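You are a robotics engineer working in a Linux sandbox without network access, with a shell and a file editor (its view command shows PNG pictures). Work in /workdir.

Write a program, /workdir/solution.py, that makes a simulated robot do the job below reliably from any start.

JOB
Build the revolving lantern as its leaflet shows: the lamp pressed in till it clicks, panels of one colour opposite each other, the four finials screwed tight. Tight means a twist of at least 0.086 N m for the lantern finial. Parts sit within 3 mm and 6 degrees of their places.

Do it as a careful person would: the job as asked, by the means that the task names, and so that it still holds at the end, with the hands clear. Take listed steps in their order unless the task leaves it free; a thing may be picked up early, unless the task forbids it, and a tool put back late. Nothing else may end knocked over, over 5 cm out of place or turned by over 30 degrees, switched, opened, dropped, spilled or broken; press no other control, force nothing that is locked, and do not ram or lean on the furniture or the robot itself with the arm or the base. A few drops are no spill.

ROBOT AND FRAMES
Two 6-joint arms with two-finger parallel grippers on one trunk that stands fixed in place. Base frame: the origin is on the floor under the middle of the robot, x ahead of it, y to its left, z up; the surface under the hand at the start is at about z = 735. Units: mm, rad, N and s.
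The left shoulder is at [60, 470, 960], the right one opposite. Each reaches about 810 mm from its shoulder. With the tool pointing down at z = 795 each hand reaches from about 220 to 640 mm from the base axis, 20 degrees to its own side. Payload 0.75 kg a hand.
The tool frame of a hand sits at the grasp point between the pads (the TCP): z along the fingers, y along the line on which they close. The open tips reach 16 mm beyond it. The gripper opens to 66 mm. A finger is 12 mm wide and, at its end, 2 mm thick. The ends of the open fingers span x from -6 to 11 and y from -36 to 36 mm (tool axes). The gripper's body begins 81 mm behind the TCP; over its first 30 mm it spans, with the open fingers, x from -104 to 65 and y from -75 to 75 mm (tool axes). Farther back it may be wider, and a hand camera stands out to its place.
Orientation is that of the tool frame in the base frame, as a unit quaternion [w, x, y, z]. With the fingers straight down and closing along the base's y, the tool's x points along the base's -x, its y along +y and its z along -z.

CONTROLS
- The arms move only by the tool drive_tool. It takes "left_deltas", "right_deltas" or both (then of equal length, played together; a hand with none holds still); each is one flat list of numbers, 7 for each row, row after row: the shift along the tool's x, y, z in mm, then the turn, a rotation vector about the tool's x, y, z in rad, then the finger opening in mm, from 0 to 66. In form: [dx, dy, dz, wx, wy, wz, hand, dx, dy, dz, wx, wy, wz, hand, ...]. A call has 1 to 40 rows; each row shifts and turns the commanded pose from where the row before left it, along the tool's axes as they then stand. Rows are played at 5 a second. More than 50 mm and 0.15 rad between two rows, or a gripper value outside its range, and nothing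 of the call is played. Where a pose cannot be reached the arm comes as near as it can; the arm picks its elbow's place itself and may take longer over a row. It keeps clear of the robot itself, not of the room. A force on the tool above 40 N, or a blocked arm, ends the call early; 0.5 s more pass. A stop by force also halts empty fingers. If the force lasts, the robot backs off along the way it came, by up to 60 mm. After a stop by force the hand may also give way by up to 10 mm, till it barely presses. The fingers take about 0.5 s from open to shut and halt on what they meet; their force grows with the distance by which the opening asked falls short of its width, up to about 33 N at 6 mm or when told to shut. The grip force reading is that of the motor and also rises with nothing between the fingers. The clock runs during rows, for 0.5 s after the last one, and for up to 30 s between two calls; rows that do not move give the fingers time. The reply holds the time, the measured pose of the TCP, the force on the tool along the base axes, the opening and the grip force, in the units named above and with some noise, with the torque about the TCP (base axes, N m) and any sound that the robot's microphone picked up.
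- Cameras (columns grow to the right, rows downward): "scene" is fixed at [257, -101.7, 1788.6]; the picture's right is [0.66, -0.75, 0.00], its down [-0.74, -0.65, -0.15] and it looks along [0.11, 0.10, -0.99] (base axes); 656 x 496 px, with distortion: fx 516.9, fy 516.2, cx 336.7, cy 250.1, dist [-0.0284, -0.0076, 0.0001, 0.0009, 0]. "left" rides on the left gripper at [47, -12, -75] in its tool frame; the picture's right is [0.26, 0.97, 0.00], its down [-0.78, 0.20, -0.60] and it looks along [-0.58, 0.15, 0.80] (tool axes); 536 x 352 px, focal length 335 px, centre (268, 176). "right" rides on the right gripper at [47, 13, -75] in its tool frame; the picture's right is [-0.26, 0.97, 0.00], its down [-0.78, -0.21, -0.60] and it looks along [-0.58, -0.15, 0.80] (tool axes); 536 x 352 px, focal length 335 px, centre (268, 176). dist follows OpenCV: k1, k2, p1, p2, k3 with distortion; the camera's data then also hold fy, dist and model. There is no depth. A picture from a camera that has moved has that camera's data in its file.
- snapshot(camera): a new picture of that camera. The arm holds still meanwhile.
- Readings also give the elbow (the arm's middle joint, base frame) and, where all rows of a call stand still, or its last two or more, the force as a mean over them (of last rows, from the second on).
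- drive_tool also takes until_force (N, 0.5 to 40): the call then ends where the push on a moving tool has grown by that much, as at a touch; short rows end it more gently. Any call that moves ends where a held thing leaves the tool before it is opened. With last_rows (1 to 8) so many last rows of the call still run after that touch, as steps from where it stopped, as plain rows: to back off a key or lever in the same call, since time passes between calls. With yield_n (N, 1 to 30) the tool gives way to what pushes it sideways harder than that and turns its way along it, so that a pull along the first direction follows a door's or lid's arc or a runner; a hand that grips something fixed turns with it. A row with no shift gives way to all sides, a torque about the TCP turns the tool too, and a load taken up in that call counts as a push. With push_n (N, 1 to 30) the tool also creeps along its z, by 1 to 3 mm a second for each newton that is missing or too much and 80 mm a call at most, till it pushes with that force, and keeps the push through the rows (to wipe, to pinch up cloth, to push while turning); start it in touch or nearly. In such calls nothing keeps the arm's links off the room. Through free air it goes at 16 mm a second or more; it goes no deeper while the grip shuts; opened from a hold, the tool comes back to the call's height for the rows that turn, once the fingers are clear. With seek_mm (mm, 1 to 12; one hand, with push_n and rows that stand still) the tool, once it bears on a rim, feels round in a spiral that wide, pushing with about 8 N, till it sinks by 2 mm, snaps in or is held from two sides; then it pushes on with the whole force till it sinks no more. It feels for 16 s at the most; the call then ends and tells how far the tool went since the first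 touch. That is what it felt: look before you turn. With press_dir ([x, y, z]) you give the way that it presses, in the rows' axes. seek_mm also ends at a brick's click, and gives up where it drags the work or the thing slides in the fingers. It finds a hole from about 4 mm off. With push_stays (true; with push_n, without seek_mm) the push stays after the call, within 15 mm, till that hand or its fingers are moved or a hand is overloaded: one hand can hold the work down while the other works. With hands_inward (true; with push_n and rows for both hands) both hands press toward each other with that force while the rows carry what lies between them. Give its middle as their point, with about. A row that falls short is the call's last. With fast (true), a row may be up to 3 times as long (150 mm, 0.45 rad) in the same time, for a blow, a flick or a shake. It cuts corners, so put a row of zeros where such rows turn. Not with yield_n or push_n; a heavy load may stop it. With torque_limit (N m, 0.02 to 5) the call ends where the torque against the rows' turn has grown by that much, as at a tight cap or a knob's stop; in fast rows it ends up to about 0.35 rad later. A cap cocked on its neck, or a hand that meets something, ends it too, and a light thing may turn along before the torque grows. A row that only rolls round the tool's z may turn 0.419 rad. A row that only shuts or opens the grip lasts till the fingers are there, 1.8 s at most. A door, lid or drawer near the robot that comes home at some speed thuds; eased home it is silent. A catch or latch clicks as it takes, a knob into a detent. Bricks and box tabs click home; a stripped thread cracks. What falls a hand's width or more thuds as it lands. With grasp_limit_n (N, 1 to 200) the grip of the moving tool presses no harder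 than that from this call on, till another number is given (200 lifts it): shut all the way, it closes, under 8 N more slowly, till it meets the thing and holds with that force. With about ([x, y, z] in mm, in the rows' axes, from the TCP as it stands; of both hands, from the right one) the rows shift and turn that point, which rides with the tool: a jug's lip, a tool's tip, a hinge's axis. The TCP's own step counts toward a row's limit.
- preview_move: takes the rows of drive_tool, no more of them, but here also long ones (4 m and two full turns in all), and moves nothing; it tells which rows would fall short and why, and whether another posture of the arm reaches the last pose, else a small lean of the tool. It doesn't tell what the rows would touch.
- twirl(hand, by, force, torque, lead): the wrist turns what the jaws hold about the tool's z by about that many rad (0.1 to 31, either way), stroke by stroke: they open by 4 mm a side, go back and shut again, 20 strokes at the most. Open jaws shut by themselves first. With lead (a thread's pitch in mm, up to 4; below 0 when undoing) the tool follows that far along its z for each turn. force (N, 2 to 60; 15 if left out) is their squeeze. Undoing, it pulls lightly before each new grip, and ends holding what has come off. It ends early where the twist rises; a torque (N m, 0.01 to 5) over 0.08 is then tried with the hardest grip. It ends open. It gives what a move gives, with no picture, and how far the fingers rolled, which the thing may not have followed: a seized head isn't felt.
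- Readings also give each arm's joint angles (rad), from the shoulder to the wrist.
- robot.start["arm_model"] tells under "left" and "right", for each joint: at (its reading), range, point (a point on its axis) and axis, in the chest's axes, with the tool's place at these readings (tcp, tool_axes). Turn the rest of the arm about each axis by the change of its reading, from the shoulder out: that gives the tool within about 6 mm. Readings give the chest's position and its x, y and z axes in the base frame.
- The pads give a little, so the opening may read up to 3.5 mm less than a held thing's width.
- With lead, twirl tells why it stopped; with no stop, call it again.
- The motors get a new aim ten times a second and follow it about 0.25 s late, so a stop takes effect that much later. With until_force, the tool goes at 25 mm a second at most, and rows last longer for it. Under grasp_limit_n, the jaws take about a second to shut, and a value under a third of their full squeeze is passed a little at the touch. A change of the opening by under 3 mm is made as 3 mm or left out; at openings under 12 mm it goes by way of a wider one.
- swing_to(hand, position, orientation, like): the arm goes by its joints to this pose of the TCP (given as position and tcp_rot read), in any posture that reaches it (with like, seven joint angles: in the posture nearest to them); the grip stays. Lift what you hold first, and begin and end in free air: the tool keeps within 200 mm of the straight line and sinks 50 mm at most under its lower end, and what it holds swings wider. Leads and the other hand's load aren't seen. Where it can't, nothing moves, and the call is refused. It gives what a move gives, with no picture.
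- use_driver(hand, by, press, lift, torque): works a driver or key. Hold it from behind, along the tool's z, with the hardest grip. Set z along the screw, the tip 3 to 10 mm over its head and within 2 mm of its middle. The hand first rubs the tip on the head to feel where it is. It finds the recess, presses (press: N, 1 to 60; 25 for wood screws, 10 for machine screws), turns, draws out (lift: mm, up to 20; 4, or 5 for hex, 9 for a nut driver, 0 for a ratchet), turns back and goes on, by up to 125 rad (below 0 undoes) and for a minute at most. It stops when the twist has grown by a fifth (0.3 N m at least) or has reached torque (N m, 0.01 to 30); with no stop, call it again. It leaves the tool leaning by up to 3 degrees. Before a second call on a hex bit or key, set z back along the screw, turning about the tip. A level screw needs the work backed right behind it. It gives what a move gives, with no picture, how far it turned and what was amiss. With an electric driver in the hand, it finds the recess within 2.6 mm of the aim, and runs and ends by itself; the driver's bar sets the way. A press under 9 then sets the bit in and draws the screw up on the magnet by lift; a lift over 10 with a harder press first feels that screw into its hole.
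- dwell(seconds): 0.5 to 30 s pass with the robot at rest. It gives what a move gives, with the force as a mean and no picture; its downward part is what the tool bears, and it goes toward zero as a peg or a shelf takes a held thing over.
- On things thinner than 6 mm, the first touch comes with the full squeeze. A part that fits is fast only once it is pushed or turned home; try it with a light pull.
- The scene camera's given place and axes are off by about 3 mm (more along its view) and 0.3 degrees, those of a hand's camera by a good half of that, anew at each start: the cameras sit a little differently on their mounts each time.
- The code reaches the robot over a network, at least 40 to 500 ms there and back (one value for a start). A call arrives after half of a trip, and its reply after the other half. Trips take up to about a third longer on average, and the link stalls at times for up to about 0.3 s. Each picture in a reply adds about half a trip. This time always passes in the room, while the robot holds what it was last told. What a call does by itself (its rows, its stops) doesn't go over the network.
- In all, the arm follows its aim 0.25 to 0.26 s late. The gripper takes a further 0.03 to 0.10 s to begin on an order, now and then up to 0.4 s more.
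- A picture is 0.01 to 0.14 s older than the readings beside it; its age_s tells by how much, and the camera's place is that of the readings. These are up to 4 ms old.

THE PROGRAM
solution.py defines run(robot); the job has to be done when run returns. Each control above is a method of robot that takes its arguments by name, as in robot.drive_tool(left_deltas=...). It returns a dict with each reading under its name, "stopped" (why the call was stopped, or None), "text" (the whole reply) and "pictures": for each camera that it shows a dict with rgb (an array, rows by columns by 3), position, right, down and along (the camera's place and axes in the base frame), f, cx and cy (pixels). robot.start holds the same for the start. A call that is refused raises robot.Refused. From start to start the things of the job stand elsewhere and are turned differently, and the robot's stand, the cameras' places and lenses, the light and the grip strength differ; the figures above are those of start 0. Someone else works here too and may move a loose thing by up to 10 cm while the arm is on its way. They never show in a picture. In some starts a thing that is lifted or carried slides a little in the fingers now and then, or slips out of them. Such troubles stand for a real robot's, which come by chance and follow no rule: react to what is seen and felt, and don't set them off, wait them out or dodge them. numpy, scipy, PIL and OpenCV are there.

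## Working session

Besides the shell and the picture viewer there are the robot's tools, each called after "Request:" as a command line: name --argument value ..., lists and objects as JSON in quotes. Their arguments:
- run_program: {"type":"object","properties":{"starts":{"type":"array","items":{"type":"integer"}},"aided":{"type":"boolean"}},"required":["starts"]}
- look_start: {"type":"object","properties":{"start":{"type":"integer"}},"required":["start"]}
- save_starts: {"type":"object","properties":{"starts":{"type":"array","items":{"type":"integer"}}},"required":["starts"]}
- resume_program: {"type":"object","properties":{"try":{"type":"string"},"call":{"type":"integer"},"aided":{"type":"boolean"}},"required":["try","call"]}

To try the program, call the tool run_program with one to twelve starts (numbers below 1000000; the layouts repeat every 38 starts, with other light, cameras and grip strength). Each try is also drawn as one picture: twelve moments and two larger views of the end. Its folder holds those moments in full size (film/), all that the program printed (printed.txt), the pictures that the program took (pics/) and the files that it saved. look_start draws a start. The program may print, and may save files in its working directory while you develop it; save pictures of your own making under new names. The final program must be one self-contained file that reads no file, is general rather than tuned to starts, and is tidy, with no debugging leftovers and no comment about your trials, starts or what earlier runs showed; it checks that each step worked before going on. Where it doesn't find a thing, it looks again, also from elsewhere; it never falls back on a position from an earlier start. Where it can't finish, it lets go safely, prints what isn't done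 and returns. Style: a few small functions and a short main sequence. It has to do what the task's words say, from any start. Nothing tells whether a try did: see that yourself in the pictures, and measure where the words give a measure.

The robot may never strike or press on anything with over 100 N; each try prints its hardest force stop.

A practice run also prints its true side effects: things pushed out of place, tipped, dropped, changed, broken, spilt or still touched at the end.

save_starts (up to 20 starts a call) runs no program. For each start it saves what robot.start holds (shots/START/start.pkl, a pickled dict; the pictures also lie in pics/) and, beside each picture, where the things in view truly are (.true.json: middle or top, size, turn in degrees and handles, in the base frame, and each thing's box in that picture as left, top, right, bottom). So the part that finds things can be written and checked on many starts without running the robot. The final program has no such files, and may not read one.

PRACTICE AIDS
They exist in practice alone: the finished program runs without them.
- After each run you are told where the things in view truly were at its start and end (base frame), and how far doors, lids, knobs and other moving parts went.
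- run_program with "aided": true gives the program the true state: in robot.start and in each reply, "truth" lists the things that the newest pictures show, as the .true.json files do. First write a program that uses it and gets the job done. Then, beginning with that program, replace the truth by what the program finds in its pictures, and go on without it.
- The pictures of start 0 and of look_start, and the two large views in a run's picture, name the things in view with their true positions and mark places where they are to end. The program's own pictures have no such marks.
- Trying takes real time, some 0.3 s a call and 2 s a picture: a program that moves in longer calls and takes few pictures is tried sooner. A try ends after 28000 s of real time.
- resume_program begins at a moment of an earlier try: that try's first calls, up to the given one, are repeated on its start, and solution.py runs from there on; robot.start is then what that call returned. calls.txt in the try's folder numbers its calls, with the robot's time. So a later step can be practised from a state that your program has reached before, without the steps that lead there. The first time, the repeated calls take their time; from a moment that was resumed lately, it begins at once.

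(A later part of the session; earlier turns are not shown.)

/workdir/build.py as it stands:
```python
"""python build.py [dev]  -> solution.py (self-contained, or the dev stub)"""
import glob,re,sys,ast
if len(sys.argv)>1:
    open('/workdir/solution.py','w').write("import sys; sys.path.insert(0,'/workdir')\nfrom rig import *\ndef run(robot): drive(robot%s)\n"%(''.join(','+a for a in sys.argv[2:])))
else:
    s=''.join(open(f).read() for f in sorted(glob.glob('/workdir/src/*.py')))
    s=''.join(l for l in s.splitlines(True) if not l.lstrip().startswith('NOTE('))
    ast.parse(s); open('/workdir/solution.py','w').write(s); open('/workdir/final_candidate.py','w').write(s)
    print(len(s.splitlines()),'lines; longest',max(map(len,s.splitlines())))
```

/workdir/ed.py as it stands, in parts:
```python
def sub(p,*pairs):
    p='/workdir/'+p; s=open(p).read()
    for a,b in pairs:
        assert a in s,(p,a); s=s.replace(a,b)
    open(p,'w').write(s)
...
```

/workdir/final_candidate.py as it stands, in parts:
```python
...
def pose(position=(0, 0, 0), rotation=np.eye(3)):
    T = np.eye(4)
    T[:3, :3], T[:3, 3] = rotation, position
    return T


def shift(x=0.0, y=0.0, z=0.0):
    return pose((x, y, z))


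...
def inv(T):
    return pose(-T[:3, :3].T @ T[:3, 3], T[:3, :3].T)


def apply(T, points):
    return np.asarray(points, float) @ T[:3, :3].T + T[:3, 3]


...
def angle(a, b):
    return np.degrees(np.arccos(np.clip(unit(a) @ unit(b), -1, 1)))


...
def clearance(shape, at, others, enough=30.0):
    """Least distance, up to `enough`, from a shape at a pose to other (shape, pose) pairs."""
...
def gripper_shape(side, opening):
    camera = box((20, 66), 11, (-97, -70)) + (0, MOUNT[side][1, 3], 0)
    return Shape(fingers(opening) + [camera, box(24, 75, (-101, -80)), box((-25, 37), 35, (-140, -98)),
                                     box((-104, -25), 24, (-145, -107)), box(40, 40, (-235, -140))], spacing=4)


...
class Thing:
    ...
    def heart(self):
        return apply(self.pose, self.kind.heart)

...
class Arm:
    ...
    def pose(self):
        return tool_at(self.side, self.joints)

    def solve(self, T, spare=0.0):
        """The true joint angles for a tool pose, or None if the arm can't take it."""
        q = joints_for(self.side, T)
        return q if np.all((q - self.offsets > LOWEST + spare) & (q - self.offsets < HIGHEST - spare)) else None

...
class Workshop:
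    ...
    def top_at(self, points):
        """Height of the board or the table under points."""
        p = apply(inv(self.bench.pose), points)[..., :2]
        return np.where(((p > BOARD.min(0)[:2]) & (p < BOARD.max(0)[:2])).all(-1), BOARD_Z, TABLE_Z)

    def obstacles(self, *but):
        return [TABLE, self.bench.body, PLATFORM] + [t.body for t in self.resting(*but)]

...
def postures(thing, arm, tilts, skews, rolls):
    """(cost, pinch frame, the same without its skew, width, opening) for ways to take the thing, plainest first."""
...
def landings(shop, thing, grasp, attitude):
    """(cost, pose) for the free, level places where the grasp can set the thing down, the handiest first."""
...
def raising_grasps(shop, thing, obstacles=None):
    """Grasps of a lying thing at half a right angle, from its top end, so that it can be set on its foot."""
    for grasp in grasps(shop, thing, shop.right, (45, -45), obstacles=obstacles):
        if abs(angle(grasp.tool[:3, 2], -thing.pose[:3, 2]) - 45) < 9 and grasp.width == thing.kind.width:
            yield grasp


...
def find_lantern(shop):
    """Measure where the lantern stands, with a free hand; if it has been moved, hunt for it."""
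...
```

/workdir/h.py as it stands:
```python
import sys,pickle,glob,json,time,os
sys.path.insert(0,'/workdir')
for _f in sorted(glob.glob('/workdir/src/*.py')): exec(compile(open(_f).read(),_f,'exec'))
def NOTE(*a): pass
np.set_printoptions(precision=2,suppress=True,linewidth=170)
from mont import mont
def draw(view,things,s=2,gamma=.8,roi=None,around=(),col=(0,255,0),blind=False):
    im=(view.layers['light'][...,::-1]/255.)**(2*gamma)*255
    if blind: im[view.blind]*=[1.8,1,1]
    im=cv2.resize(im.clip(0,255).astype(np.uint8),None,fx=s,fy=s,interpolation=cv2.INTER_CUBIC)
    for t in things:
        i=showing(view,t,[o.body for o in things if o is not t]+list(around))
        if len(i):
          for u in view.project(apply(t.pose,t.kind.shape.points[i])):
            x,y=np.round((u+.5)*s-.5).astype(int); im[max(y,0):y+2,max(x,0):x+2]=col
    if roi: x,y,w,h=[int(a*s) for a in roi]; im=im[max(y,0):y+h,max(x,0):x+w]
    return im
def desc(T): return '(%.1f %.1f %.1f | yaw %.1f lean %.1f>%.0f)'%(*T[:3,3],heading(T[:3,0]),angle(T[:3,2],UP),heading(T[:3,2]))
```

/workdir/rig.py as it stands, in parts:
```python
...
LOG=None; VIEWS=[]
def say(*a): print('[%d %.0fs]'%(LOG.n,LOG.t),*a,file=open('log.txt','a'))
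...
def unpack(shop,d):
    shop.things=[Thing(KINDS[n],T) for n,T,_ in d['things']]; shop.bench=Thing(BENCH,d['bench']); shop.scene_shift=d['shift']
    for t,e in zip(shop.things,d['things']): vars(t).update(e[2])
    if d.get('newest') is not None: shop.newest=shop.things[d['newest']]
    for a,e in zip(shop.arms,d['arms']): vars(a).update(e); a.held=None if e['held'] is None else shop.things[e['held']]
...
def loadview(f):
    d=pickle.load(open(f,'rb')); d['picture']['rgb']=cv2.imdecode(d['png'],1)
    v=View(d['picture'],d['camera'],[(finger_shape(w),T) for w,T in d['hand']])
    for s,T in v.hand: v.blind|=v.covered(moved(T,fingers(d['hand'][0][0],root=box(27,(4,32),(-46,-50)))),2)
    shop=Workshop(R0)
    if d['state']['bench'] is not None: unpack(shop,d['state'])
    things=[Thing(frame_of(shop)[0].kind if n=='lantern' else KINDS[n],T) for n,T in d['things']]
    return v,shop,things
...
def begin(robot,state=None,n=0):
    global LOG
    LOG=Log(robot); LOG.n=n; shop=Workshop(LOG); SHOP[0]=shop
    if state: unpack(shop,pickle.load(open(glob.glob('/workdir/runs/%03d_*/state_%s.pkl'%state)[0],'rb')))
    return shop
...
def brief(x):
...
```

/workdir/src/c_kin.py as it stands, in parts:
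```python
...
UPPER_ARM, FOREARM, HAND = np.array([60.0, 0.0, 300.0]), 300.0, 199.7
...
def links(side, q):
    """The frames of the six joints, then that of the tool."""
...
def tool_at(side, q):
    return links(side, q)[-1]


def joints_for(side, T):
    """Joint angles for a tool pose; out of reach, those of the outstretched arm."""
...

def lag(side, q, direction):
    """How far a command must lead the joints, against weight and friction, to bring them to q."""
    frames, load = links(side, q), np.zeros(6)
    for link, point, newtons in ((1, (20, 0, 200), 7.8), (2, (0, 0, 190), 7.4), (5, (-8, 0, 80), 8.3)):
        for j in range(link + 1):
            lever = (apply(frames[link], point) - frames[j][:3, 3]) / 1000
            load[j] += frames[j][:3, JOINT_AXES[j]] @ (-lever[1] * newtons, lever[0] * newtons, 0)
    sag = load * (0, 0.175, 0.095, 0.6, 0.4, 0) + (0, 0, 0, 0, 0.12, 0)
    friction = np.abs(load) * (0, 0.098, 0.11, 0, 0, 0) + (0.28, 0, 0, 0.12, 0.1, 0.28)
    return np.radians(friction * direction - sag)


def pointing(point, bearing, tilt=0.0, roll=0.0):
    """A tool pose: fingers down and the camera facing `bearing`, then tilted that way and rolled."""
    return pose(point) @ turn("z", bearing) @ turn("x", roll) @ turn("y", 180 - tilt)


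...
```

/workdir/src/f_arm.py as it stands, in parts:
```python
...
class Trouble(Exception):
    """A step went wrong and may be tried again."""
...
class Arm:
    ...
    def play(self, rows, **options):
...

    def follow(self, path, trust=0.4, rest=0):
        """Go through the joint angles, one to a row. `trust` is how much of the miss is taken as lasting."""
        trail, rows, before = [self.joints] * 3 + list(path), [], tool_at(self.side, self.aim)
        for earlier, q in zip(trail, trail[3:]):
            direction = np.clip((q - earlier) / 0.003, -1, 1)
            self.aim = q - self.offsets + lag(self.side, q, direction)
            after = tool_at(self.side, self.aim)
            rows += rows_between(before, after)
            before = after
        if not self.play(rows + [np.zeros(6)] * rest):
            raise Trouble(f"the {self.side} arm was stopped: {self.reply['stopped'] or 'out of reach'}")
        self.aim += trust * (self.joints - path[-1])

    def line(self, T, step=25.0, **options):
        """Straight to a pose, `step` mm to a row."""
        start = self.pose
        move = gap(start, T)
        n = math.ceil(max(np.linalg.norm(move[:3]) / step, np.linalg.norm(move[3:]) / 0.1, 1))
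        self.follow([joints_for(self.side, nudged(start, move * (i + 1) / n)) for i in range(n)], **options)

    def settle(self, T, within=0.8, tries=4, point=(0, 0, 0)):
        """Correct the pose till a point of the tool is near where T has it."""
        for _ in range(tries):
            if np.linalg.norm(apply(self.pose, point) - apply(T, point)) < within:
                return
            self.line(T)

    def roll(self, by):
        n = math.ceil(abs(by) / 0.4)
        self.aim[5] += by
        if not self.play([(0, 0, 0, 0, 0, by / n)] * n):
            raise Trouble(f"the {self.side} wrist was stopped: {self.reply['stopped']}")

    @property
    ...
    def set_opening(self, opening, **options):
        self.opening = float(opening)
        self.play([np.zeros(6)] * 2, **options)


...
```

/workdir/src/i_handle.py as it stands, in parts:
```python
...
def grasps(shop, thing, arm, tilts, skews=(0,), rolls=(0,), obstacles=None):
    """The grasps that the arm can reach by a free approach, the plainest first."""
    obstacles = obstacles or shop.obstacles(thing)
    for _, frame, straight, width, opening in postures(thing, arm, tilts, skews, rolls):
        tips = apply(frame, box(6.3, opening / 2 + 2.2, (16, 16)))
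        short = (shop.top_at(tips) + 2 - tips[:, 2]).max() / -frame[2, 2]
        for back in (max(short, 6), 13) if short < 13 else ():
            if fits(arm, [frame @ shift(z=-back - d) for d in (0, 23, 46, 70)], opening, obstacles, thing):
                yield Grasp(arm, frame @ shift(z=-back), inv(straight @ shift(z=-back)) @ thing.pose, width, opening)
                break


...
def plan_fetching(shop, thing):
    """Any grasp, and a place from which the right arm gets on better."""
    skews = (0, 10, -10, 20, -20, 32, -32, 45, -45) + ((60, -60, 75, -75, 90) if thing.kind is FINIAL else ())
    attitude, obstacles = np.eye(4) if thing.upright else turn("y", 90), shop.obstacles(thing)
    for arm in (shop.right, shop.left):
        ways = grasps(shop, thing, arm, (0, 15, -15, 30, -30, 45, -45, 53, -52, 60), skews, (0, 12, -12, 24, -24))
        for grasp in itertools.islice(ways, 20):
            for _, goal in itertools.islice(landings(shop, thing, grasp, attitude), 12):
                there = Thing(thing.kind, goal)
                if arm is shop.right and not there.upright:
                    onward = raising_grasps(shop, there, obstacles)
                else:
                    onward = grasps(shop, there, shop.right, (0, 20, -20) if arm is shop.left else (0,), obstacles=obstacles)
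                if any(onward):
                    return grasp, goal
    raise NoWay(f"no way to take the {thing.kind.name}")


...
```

View /workdir/v/a.png

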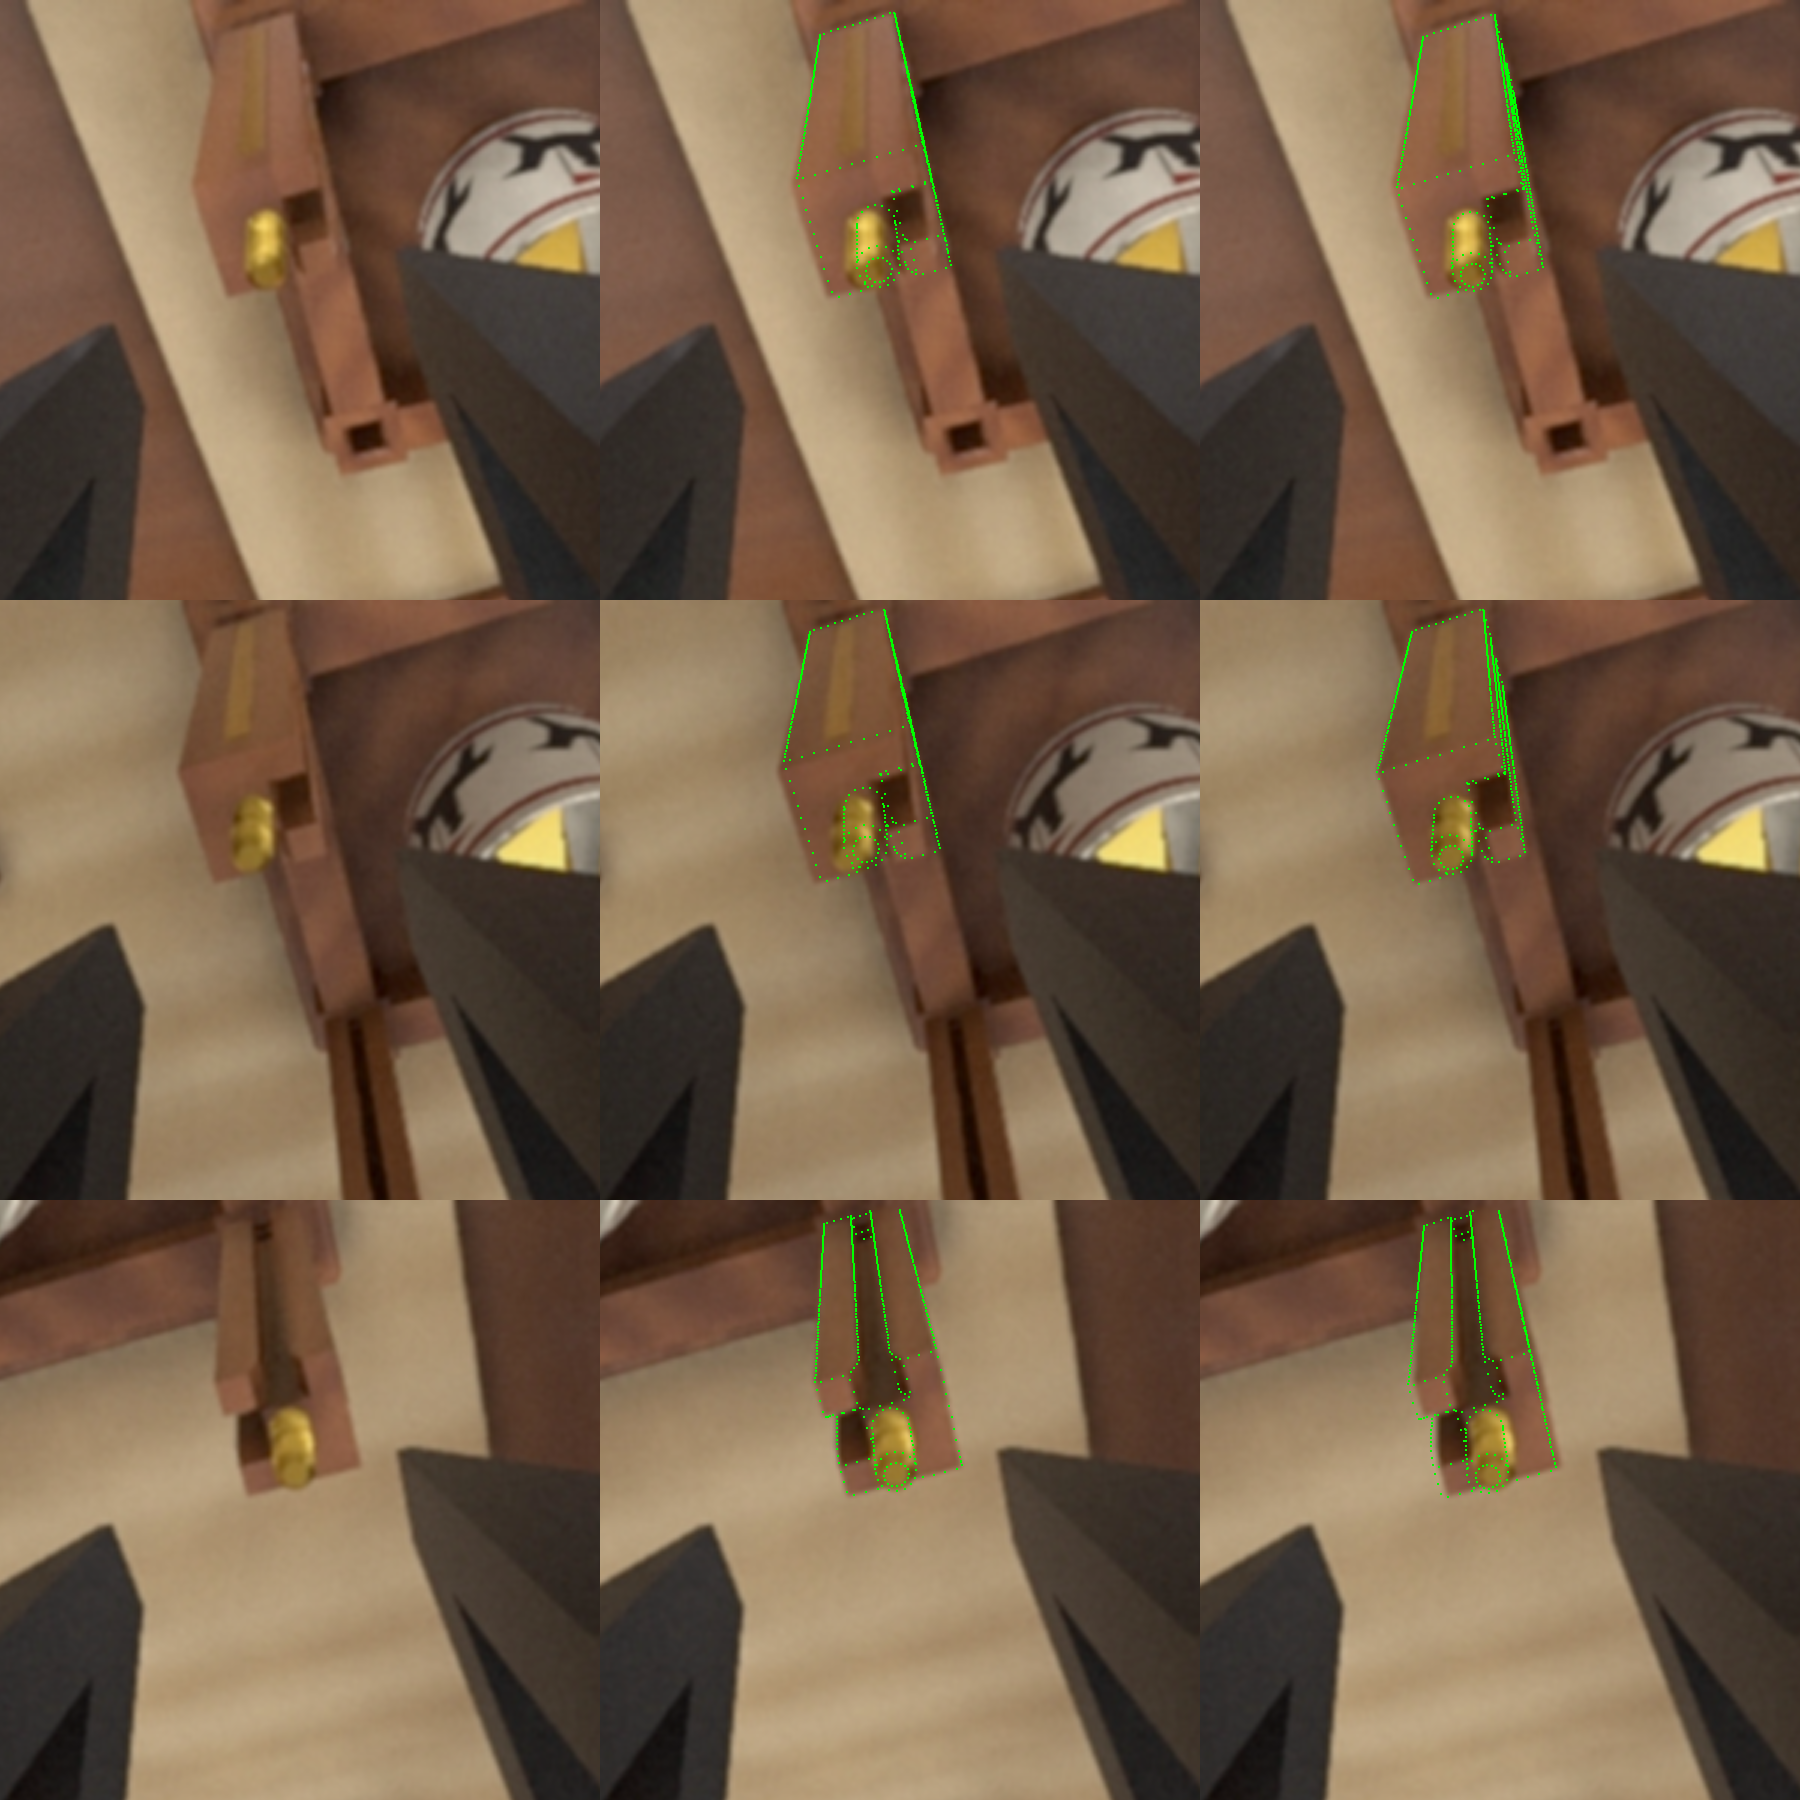

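```bash
cd /workdir; grep "STEP 3" -B400 runs/027_start0/log.txt | grep -v "  search" | cut -c1-190 | sed -n '18,200p'
```

```text
[34 102s]   fit v34 drum 0.91 (300.1 -242.3 743.1 | yaw -2.8 lean 1.5>165) d[ 0.2  0.  -0.9]
[34 102s] > next_move  drum[ 299. -242.  791.]
[34 102s] < next_move (G(right [ 298.9 -241.9  797.1] tilt0 w54), (432.1 -488.0 735.0 | yaw 0.0 lean 0.0>0)) cpu0
[34 102s] > pick  drum[ 299. -242.  791.] G(right [ 298.9 -241.9  797.1] tilt0 w54)
[36 104s]   fit v36 drum 0.86 (301.5 -240.0 742.2 | yaw -2.3 lean 2.8>-146) d[ 0.6  0.6 -1. ]
[40 111s] < pick None cpu0
[43 115s]   fit v43 drum 0.67 (429.0 -484.3 779.0 | yaw 0.1 lean 2.1>-32) d[-1.2 -0.9 -0.7]
[43 115s] NOTE grip drum 0.67 [ 1.47  0.06  0.76 -2.08  0.17 -0.07] [-2.6  0.1 -0.7] [-5.0, 0.5, 0.7]
[49 124s]   fit v49 drum 0.88 (434.3 -488.7 733.3 | yaw -6.4 lean 0.6>175) d[ 0.3  0.1 -1.7]
[49 124s] > next_move  drum[ 434. -489.  781.]
[49 124s] < next_move None cpu0
[51 128s]   fit v51 finial 0.66 (277.7 -158.8 751.8 | yaw 89.3 lean 88.5>97) d[-0.6 -0.1 -1. ]
[51 128s] > next_move  finial[ 277. -150.  752.]
[51 128s] < next_move (G(right [ 276.6 -149.9  762. ] tilt0 w18), (421.4 -415.4 744.3 | yaw 15.0 lean 90.0>15)) cpu0
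[51 128s] > pick  finial[ 277. -150.  752.] G(right [ 276.6 -149.9  762. ] tilt0 w18)
[53 132s]   fit v53 finial 0.77 (278.3 -158.5 751.0 | yaw 96.8 lean 87.5>98) d[ 0.5  0.3 -0.6]
[56 136s] < pick None cpu0
[59 142s]   fit v59 finial 0.67 (419.6 -414.7 786.9 | yaw 16.0 lean 88.1>15) d[-0.4  0.   1.1]
[59 142s] NOTE grip finial 0.67 [ 0.73  0.1  -1.06 -0.04 -1.93 -0.22] [-0.4 -0.   0.8] [1.5, -0.5, 1.0]
[65 151s]   fit v65 finial 0.71 (420.7 -414.7 743.3 | yaw 12.1 lean 89.0>15) d[ 0.2  0.2 -0.5]
[65 151s] > next_move  finial[ 429. -412.  743.]
[65 151s] < next_move (G(right [ 429.4 -412.4  753. ] tilt0 w18), (421.4 -415.4 744.3 | yaw 15.0 lean 90.0>15)) cpu0
[65 151s] > pick  finial[ 429. -412.  743.] G(right [ 429.4 -412.4  753. ] tilt0 w18)
[67 155s]   fit v67 finial 0.81 (421.6 -414.3 742.1 | yaw 15.3 lean 88.3>15) d[ 0.9  0.4 -1.1]
[70 160s] < pick None cpu0
[73 163s]   fit v73 finial 0.69 (420.7 -414.3 788.3 | yaw 15.6 lean 88.3>16) d[-0.7 -0.  -0.8]
[73 163s] NOTE grip finial 0.69 [ 0.94  0.15  0.75  0.   -1.8  -0.56] [-0.6 -0.1 -1. ] [-5.5, 0.8, 1.1]
[79 172s]   fit v79 finial 0.77 (420.5 -414.6 743.1 | yaw 14.9 lean 89.0>15) d[ 0.  -0.2 -0.7]
[79 172s] > next_move  finial[ 429. -412.  743.]
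[79 172s] < next_move (G(right [ 429.3 -412.3  753. ] tilt0 w18), (421.4 -415.4 744.3 | yaw 15.0 lean 90.0>15)) cpu0
[79 172s] > pick  finial[ 429. -412.  743.] G(right [ 429.3 -412.3  753. ] tilt0 w18)
[81 176s]   fit v81 finial 0.81 (421.4 -414.4 742.1 | yaw 18.8 lean 88.6>14) d[ 0.8  0.2 -0.9]
[84 181s] < pick None cpu0
[87 184s]   fit v87 finial 0.68 (420.5 -414.5 787.6 | yaw 15.3 lean 88.1>15) d[-1.1 -0.1 -0.9]
[87 184s] NOTE grip finial 0.68 [ 1.34  0.12  0.91  0.03 -2.01 -0.65] [-1.  -0.2 -1.2] [-2.8, -1.1, 2.5]
[93 194s]   fit v93 finial 0.71 (421.0 -413.8 743.2 | yaw 14.6 lean 89.1>14) d[ 0.1  0.1 -0.6]
[93 194s] > next_move  finial[ 430. -412.  743.]
[93 194s] < next_move (G(right [ 429.7 -411.6  753. ] tilt0 w18), (421.4 -415.4 744.3 | yaw 15.0 lean 90.0>15)) cpu0
[93 194s] > pick  finial[ 430. -412.  743.] G(right [ 429.7 -411.6  753. ] tilt0 w18)
[95 198s]   fit v95 finial 0.80 (421.8 -413.6 742.0 | yaw 18.4 lean 88.5>14) d[ 0.7  0.2 -1.1]
[98 203s] < pick None cpu0
[101 206s]   fit v101 finial 0.71 (420.2 -414.1 786.7 | yaw 21.7 lean 88.5>15) d[-0.5  0.  -0.8]
[101 206s] NOTE grip finial 0.71 [ 0.84  0.14  0.74 -0.05 -1.87 -0.33] [-0.5 -0.  -1. ] [-4.2, 0.4, 1.7]
[107 215s]   fit v107 finial 0.76 (420.3 -415.0 743.3 | yaw 15.1 lean 89.0>15) d[-0.2 -0.2 -0.5]
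[107 215s] > next_move  finial[ 429. -413.  743.]
[107 215s] < next_move (G(right [ 429.  -412.8  753. ] tilt0 w18), (421.4 -415.4 744.3 | yaw 15.0 lean 90.0>15)) cpu0
[107 215s] > pick  finial[ 429. -413.  743.] G(right [ 429.  -412.8  753. ] tilt0 w18)
[109 219s]   fit v109 finial 0.79 (421.0 -414.7 742.2 | yaw 18.9 lean 88.5>15) d[ 0.8  0.3 -1. ]
[112 224s] < pick None cpu0
[115 227s]   fit v115 finial 0.72 (420.3 -415.4 787.4 | yaw 14.1 lean 88.4>15) d[-1.  -0.1 -1.2]
[115 227s] NOTE grip finial 0.72 [ 1.27  0.14  1.2  -0.02 -1.93 -0.31] [-1.  -0.2 -1.5] [-5.3, -1.1, 1.1]
[121 236s]   fit v121 finial 0.76 (420.4 -415.0 743.3 | yaw 14.9 lean 88.8>15) d[-0.1 -0.1 -0.5]
[121 236s] > next_move  finial[ 429. -413.  744.]
[121 236s] < next_move (G(right [ 429.1 -412.7  753. ] tilt0 w18), (421.4 -415.4 744.3 | yaw 15.0 lean 90.0>15)) cpu0
[121 236s] > pick  finial[ 429. -413.  744.] G(right [ 429.1 -412.7  753. ] tilt0 w18)
[123 240s]   fit v123 finial 0.81 (421.2 -415.0 742.1 | yaw 17.5 lean 88.1>15) d[ 0.8  0.1 -1.2]
[127 246s] < pick None cpu0
[130 249s]   fit v130 finial 0.71 (421.8 -414.3 787.1 | yaw 16.4 lean 89.0>16) d[-0.7 -0.  -0.8]
[130 249s] NOTE grip finial 0.71 [ 0.89  0.16  0.83 -0.   -1.14 -0.48] [-0.7 -0.1 -1. ] [-6.2, 0.3, 1.5]
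[134 256s] NOTE TROUBLE the finial didn't come to stand [0.1, 0.7, -3.7]
[136 258s]   fit v136 finial 0.80 (354.8 -184.7 751.5 | yaw 105.5 lean 88.3>106) d[ 0.4  0.  -1.2]
[136 258s] > next_move  finial[ 352. -176.  752.]
[136 258s] < next_move (G(right [ 352.4 -176.   762. ] tilt0 w18), (400.4 -561.3 744.3 | yaw -15.0 lean 90.0>-15)) cpu0
[136 258s] > pick  finial[ 352. -176.  752.] G(right [ 352.4 -176.   762. ] tilt0 w18)
[138 262s]   fit v138 finial 0.73 (353.9 -185.0 750.8 | yaw 106.3 lean 87.4>105) d[-0.8 -0.3 -0.6]
[141 267s] < pick None cpu0
[144 274s]   fit v144 finial 0.62 (400.0 -560.8 789.1 | yaw -11.3 lean 88.6>-16) d[-0.6  0.4  1.4]
[144 274s] NOTE grip finial 0.62 [ 0.99  0.21 -1.34 -0.08 -1.32  0.29] [-0.6  0.4  1.2] [0.3, 0.3, 2.1]
[150 284s]   fit v150 finial 0.74 (398.9 -559.6 743.9 | yaw -20.0 lean 89.1>-16) d[-0.2  0.2 -0. ]
[150 284s] > next_move  finial[ 408. -562.  744.]
[150 284s] < next_move (G(right [ 416.  -564.5  752.8] tilt45 w18), (409.1 -563.7 735.0 | yaw 30.0 lean 0.0>0)) cpu0
[150 284s] > pick  finial[ 408. -562.  744.] G(right [ 416.  -564.5  752.8] tilt45 w18)
[152 289s]   fit v152 finial 0.68 (399.6 -560.2 742.6 | yaw -9.8 lean 89.0>-16) d[ 0.7 -0.5 -1.2]
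[155 294s] < pick None cpu0
[158 302s]   fit v158 finial 0.72 (409.5 -560.7 779.3 | yaw 30.1 lean 1.0>-34) d[-0.   0.9 -0.3]
[158 302s] NOTE grip finial 0.72 [-0.15  0.73  0.56 -0.45  0.24  0.33] [-0.1  1.  -0.3] [-0.2, 0.7, 3.2]
[164 312s]   fit v164 finial 0.53 (409.9 -565.1 734.4 | yaw 2.7 lean 0.5>-31) d[-0.1  0.9 -0.6]
[164 312s] > next_move  finial[ 410. -565.  743.]
[164 312s] < next_move None cpu0
[166 318s]   fit v166 base 0.85 (434.7 -57.8 744.0 | yaw 10.9 lean 0.3>-46) d[-0.1  0.5 -0. ]
[166 318s] > plan_base_move  base[435. -58. 766.]
[166 318s] < plan_base_move (G(right [ 444.3 -107.   778.7] tilt0 w14), (342.1 -214.4 744.1 | yaw 1.5 lean 0.0>153)) cpu0
[166 318s] > pick  base[435. -58. 766.] G(right [ 444.3 -107.   778.7] tilt0 w14)
[168 325s]   fit v168 base 0.83 (434.9 -57.3 744.2 | yaw 10.9 lean 0.5>-73) d[0.1 0.4 0.3]
[171 330s] < pick None cpu0
[174 334s]   fit v174 base 0.72 (341.5 -213.6 787.1 | yaw 1.8 lean 0.7>147) d[-0.3  0.2 -0.2]
[174 334s] NOTE grip base 0.72 [ 0.38  0.3   0.04  0.21 -0.78 -0.09] [ 0.   0.2 -0.2] [4.8, 4.7, -8.4]
[180 343s]   fit v180 base 0.81 (341.8 -213.6 743.5 | yaw 1.6 lean 0.3>18) d[-0.2  0.  -0.5]
[180 343s] SAVED 2
[180 343s] === STEP 2 lay out the parts cpu 37
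[182 347s]   fit v182 drum 0.92 (433.9 -489.2 733.1 | yaw 0.2 lean 0.9>64) d[-0.3 -0.6 -1.9]
[182 347s] > next_move  drum[ 434. -489.  781.]
[182 347s] < next_move None cpu0
[184 349s]   fit v184 finial 0.88 (420.4 -415.2 742.2 | yaw -172.9 lean 90.5>15) d[-0.1 -0.3 -1.8]
[184 349s] > next_move  finial[ 429. -413.  742.]
[184 349s] < next_move (G(right [ 429.1 -412.9  753. ] tilt0 w18), (421.4 -415.4 744.3 | yaw 15.0 lean 90.0>15)) cpu0
[184 349s] > pick  finial[ 429. -413.  742.] G(right [ 429.1 -412.9  753. ] tilt0 w18)
[186 354s]   fit v186 finial 0.81 (421.1 -414.3 741.7 | yaw 170.2 lean 90.3>14) d[ 0.7  0.8 -0.5]
[190 360s] < pick None cpu0
[191 362s]   >> drive_tool {'stopped': 'stopped in row 5 (right hand): the held thing left the tool; the commanded pose is now the measured one'}
[191 362s] NOTE TROUBLE the finial slipped from the right hand [-0.6, 0.9, -0.4]
[193 364s]   fit v193 drum 0.92 (433.9 -487.4 733.5 | yaw -4.5 lean 1.1>-117) d[ 0.   0.3 -1.5]
[193 364s] > next_move  drum[ 434. -488.  781.]
[193 364s] < next_move None cpu0
[195 367s]   fit v195 finial 0.00 (420.8 -415.4 744.1 | yaw -157.3 lean 90.8>15) d[0. 0. 0.]
[199 375s]   fit v199 finial 0.80 (469.8 -447.8 743.7 | yaw 115.8 lean 89.4>108) d[-0.1 -0.  -0.2]
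[199 375s] > next_move  finial[ 467. -439.  744.]
[199 375s] < next_move (G(right [ 464.3 -430.7  752.8] tilt45 w18), (430.1 -413.0 735.0 | yaw 165.0 lean 0.0>0)) cpu0
[199 375s] > pick  finial[ 467. -439.  744.] G(right [ 464.3 -430.7  752.8] tilt45 w18)
[201 382s]   fit v201 finial 0.65 (471.7 -451.6 741.5 | yaw 114.4 lean 88.8>107) d[ 2.1 -3.7 -2. ]
[204 387s] < pick None cpu0
[207 394s]   fit v207 finial 0.69 (428.5 -411.8 778.5 | yaw 164.9 lean 1.3>56) d[-2.1  0.2 -2.1]
[207 394s] NOTE grip finial 0.69 [-0.05 -0.23  2.98  0.64  0.53  0.62] [-2.3  0.1 -2.1] [-7.8, 0.0, 2.4]
[213 403s]   fit v213 finial 0.46 (431.7 -412.4 734.6 | yaw -1.1 lean 0.2>9) d[-0.8 -0.8 -0.4]
[213 403s] > next_move  finial[ 432. -412.  744.]
[213 403s] < next_move None cpu0
[215 407s]   fit v215 finial 0.52 (409.8 -564.8 733.7 | yaw 2.1 lean 1.2>50) d[-0.   0.  -1.3]
[215 407s] > next_move  finial[ 410. -565.  743.]
[215 407s] < next_move None cpu0
[217 412s]   fit v217 roof 0.74 (552.0 -274.0 742.8 | yaw 7.1 lean 0.9>-84) d[-0.3 -0.2 -1.2]
[217 412s] > next_move  roof[ 552. -274.  768.]
[217 412s] < next_move None cpu0
[219 415s]   fit v219 finial 0.82 (613.5 -168.8 752.4 | yaw 96.0 lean 89.6>106) d[-0.1 -0.2 -0.5]
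[219 415s] > next_move  finial[ 611. -160.  752.]
[219 415s] < next_move (G(right [ 610.6 -166.3  763. ] tilt30 w18), (381.6 -631.5 744.3 | yaw -60.0 lean 90.0>-60)) cpu0
[219 415s] > pick  finial[ 611. -160.  752.] G(right [ 610.6 -166.3  763. ] tilt30 w18)
[221 423s]   fit v221 finial 0.68 (613.0 -167.0 751.2 | yaw 83.6 lean 89.6>105) d[-0.4  1.9 -1.2]
[225 429s] < pick None cpu0
[228 437s]   fit v228 finial 0.61 (382.3 -627.6 787.9 | yaw 110.4 lean 91.4>-60) d[-1.5  2.6 -0.6]
[228 437s] NOTE grip finial 0.61 [ 2.62  0.1  -0.95  0.31  1.21  0.44] [-1.4  2.6 -0.4] [5.6, -0.9, -2.9]
[234 448s]   fit v234 finial 0.66 (381.9 -630.1 742.5 | yaw 65.5 lean 90.1>-61) d[-0.2  0.5 -1.5]
[234 448s] > next_move  finial[ 386. -638.  742.]
[234 448s] < next_move (G(right [ 386.4 -637.9  753. ] tilt0 w18), (396.0 -368.2 744.3 | yaw 30.0 lean 90.0>30)) cpu0
[234 448s] > pick  finial[ 386. -638.  742.] G(right [ 386.4 -637.9  753. ] tilt0 w18)
[236 454s]   fit v236 finial 0.76 (382.8 -631.2 740.7 | yaw -46.6 lean 89.2>-60) d[ 0.9 -1.1 -1.6]
[240 459s] < pick None cpu0
[243 466s]   fit v243 finial 0.66 (396.4 -367.2 786.4 | yaw 30.2 lean 87.9>31) d[ 0.   0.  -1.3]
[243 466s] NOTE grip finial 0.66 [ 0.32  0.02  1.33 -0.   -1.88 -0.53] [ 0.1 -0.  -1.6] [1.8, -0.4, 1.8]
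[249 474s]   fit v249 finial 0.75 (395.4 -368.1 743.7 | yaw 11.3 lean 89.8>30) d[-0.2 -0.3 -0.3]
[249 474s] > next_move  finial[ 403. -364.  744.]
[249 474s] < next_move (G(right [ 410.9 -358.9  752.8] tilt45 w18), (403.8 -363.7 735.0 | yaw 45.0 lean 0.0>0)) cpu0
[249 474s] > pick  finial[ 403. -364.  744.] G(right [ 410.9 -358.9  752.8] tilt45 w18)
[251 481s]   fit v251 finial 0.73 (392.7 -370.4 742.6 | yaw 26.4 lean 89.5>30) d[-2.6 -2.4 -1. ]
[255 487s] < pick None cpu0
[258 495s]   fit v258 finial 0.65 (405.1 -363.2 775.8 | yaw 44.8 lean 2.0>-123) d[ 0.2  0.5 -3. ]
[258 495s] NOTE grip finial 0.65 [-2.29 -0.14  2.59  0.38  2.5   0.38] [ 0.5  0.9 -3. ] [0.6, 0.7, 2.6]
[264 505s]   fit v264 finial 0.61 (403.2 -366.3 733.2 | yaw -0.3 lean 1.2>31) d[-0.5 -0.2 -1.8]
[264 505s] > next_move  finial[ 403. -366.  742.]
[264 505s] < next_move None cpu0
[266 512s]   fit v266 finial 0.44 (624.0 -102.8 751.7 | yaw 8.5 lean 90.3>-173) d[ 1.3  0.6 -1.3]
[266 512s] > next_move  finial[ 615. -104.  752.]
[266 512s] ! next_move no way to take the finial
[268 516s]   fit v268 lamp 0.77 (385.9 168.1 757.6 | yaw 72.6 lean 90.6>-114) d[ 0.5  0.  -0.6]
[268 516s] > next_move  lamp[377. 148. 757.]
[268 516s] ! next_move no way to take the lamp
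[270 532s]   fit v[270] racks 0.79 (315.3 55.0 743.9 | yaw 1.7 lean 0.0>-160) d[-1.   0.8 -0.2]
[270 532s] NOTE yellow 169 0.0 [-2.3, -1.0, 1.8]
[270 532s] NOTE yellow 169 0.0 [-2.3, -1.0, 1.8]
[270 532s] NOTE yellow 169 0.8182222 [-2.3, -1.0, 1.8]
[270 532s] NOTE yellow 169 0.9381118 [-2.3, -1.0, 1.8]
[270 532s] SAVED 3
[270 532s] === STEP 3 press in the lamp cpu 59
```

```bash
cd /workdir; python - <<'EOF'
from rig import *
v,shop,things=loadview(glob.glob('/workdir/runs/027_start0/v/0121_bfinial.pkl')[0])
t=min(shop.things,key=lambda t:np.linalg.norm(t.heart-things[0].heart)); t.pose=things[0].pose
print([ (x.kind.name,x.heart.round()) for x in shop.things[8:]], desc(shop.bench.pose))
gs=list(raising_grasps(shop,t)); print(len(gs))
for g in gs: print(brief(g),len(list(landings(shop,t,g,np.eye(4)))))
for c,frame,straight,width,opening in postures(t,shop.right,(45,-45),(0,),(0,)):
    tips = apply(frame, box(6.3, opening / 2 + 2.2, (16, 16))); short = (shop.top_at(tips) + 2 - tips[:, 2]).max() / -frame[2, 2]
    ob=shop.obstacles(t); G=gripper_shape('right',opening)
    print(desc(frame),short,angle(frame[:3,2],-t.pose[:3,2]))
    for back in (max(short,6),13):
      for d in (0,23,46,70):
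        T=frame@shift(z=-back-d); print('  ',back,d,shop.right.solve(T,.01) is not None,[round(clearance(G,T,o,5),1) for o in (ob[2:],ob[:2],[t.body])])
EOF
```

```text
[('base', array([435., -58., 766.])), ('drum', array([ 434., -489.,  781.])), ('finial', array([ 429., -413.,  744.])), ('finial', array([ 350., -178.,  753.])), ('roof', array([ 552., -275.,  769.])), ('finial', array([ 616., -161.,  753.])), ('finial', array([ 616., -112.,  753.])), ('lamp', array([381., 147., 758.]))] (317.7 54.1 744.0 | yaw 1.5 lean 0.0>153)
0
(429.1 -412.7 743.5 | yaw -165.0 lean 135.0>-165) 13.061530297611622 43.81541212440913
   13.061530297611622 0 True [5, np.float64(2.9), 5]
   13.061530297611622 23 True [5, 5, 5]
   13.061530297611622 46 True [5, 5, 5]
   13.061530297611622 70 True [5, 5, 5]
   13 0 True [5, np.float64(2.8), 5]
   13 23 True [5, 5, 5]
   13 46 True [5, 5, 5]
   13 70 True [5, 5, 5]
```

```bash
cd /workdir
python - <<'EOF'
from ed import *
sub('src/c_kin.py',
('''def lag(side, q, direction):
    """How far a command must lead the joints, against weight and friction, to bring them to q."""
    frames, load = links(side, q), np.zeros(6)
    for link, point, newtons in ((1, (20, 0, 200), 7.8), (2, (0, 0, 190), 7.4), (5, (-8, 0, 80), 8.3)):
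''','''def lag(side, q, direction, push=0.0):
    """How far a command must lead the joints, against weight and friction, to bring them to q and push down there."""
    frames, load = links(side, q), np.zeros(6)
    weights = (1, (20, 0, 200), 7.8), (2, (0, 0, 190), 7.4), (5, (-8, 0, 80), 8.3), (5, (0, 0, HAND), -push)
    for link, point, newtons in weights:
'''))
sub('src/f_arm.py',
('def follow(self, path, trust=0.4, rest=0):','def follow(self, path, trust=0.4, rest=0, push=0.0):'),
('lag(self.side, q, direction)\n','lag(self.side, q, direction, push)\n'),
('''    def roll(self, by):
        n = math.ceil(abs(by) / 0.4)
        self.aim[5] += by
        if not self.play([(0, 0, 0, 0, 0, by / n)] * n):
            raise Trouble(f"the {self.side} wrist was stopped: {self.reply['stopped']}")
''','''    def roll(self, by, pace=0.4, **options):
        """Turn the last joint, `pace` rad to a row. Gives whether it went all the way."""
        n = math.ceil(abs(by) / pace)
        self.aim[5] += by
        return self.play([(0, 0, 0, 0, 0, by / n)] * n, **options)
'''))
sub('src/i_handle.py',
('for back in (max(short, 6), 13) if short < 13 else ():','for back in (max(short, 6), max(short, 13)) if short < 14.5 else ():'),
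('''                if any(onward):''','''                if np.linalg.norm(there.heart - thing.heart) > 20 and any(onward):'''))
EOF
cat > x1.py <<'EOF'
from rig import *
import rig
def go(robot):
    shop=begin(robot); d=pickle.load(open('/workdir/runs/027_start1/state_15.pkl','rb')); unpack(shop,d); rig.LOG.n=d['n']
    arm=shop.right; fin=shop.newest; arm.held=None
    def st(tag): say(tag,'pos',apply(inv(fin.pose),arm.pose[:3,3]).round(1),'q6 %.2f tw %.2f w %.1f'%(arm.read[5],arm.twist,arm.width),arm.reply['right_contact_force'],'lead',np.degrees(arm.aim-arm.read).round(2),arm.reply['stopped'])
    def over(w):
        q=joints_for('right',fin.pose@pointing((0,0,20),0)); return tool_at('right',np.r_[q[:5],w+arm.offsets[5]])
    def regrip():
        arm.opening=32.; arm.line(over(arm.read[5]),rest=1); st('open')
        arm.roll(-2.356-arm.read[5]); arm.settle(over(arm.read[5]),1.2,2); st('back')
        arm.set_opening(0); st('shut')
    st('start'); arm.roll(2.356-arm.read[5]); st('first')
    for mode in 'fp':
        regrip(); P=arm.pose
        for k in (1,2,3):
            if mode=='f': arm.line(shift(z=-.5)@P,trust=0,push=3*k,rest=2)
            else: arm.line(shift(z=-.5-2*k)@P,trust=0,rest=2)
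            st('press %s%d'%(mode,k))
        arm.line(shift(z=-.5)@P,trust=0,push=4); st('eased')
        arm.roll(4.71,torque_limit=.1); st('rolled')
    for s in range(9):
        regrip(); arm.line(shift(z=-.5)@arm.pose,trust=0,push=4); st('press')
        ok=arm.roll(4.71,.4 if s<2 else .1,torque_limit=.1); st('rolled %d'%s)
        if not ok:
            say(arm.reply['text'][:400])
            for i in range(2):
                if arm.read[5]>2.6: break
                arm.line(shift(z=-.5)@arm.pose,trust=0,push=4); st('press')
                ok=arm.roll(.4,.04,torque_limit=.12); st('again')
            if not ok: break
    arm.opening=32.; arm.line(arm.pose,rest=1); arm.line(arm.pose@shift(z=-60)); find_lantern(shop)
EOF
cat > solution.py <<'EOF'
import sys; sys.path.insert(0,'/workdir')
def run(robot):
    import x1; x1.go(robot)
EOF
(OMP_NUM_THREADS=1 python t3.py > t3.out 2>&1 &)
```

```text
(no output)
```

Request:
resume_program --try "027_start1" --call 574

```text
start 1: the program ran to its end; ended at 1066 s after 67 calls; force stops 0; side effects: none; picture: runs/028_start1/film.png
truly, at the start (base frame, mm): lantern base middle [532.0, -6.0, 759.0], turned -92.0 degrees; lantern drum middle [304.0, -284.0, 773.0], turned 125.0 degrees; lantern post middle [378.0, 246.0, 815.0], turned -92.0 degrees; lantern post middle [376.0, 196.0, 815.0], turned -92.0 degrees; lantern post middle [374.0, 146.0, 815.0], turned -92.0 degrees; lantern post middle [372.0, 96.0, 815.0], turned -92.0 degrees; red lantern panel middle [479.0, 182.0, 795.0], turned -92.0 degrees; yellow lantern panel middle [574.0, 177.0, 795.0], turned -92.0 degrees; red lantern panel middle [527.0, 179.0, 795.0], turned -92.0 degrees; yellow lantern panel middle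 [622.0, 175.0, 795.0], turned -92.0 degrees; lantern roof middle [533.0, -255.0, 760.0], turned -42.0 degrees; spindle lamp middle [456.0, 94.0, 758.0], turned 7.0 degrees; lantern finial middle [382.0, -209.0, 753.0], turned -10.0 degrees; lantern finial middle [427.0, -87.0, 753.0], turned 88.0 degrees; lantern finial middle [650.0, -64.0, 753.0], turned 43.0 degrees; lantern finial middle [334.0, 44.0, 753.0], turned 3.0 degrees
truly, at the end (base frame, mm): lantern base middle [361.0, -190.0, 759.0], turned -93.0 degrees; lantern drum middle [361.0, -190.0, 816.0], turned 174.0 degrees; lantern post middle [413.0, -143.0, 826.0], turned 175.0 degrees; lantern post middle [314.0, -138.0, 826.0], turned -93.0 degrees; lantern post middle [308.0, -238.0, 826.0], turned -3.0 degrees; lantern post middle [408.0, -243.0, 827.0], turned 87.0 degrees; red lantern panel middle [358.0, -241.0, 826.0], turned 177.0 degrees; yellow lantern panel middle [311.0, -188.0, 826.0], turned 87.0 degrees; red lantern panel middle [363.0, -140.0, 826.0], turned 177.0 degrees; yellow lantern panel middle [410.0, -193.0, 826.0], turned -93.0 degrees; lantern roof middle [361.0, -191.0, 896.0], turned 87.0 degrees; spindle lamp middle [361.0, -190.0, 805.0], turned -118.0 degrees; lantern finial middle [413.0, -143.0, 900.0], turned -81.0 degrees; lantern finial middle [424.0, -377.0, 747.0], turned -3.0 degrees; lantern finial middle [493.0, -480.0, 747.0], turned -83.0 degrees; lantern finial middle [466.0, -525.0, 747.0], turned -178.0 degrees
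```

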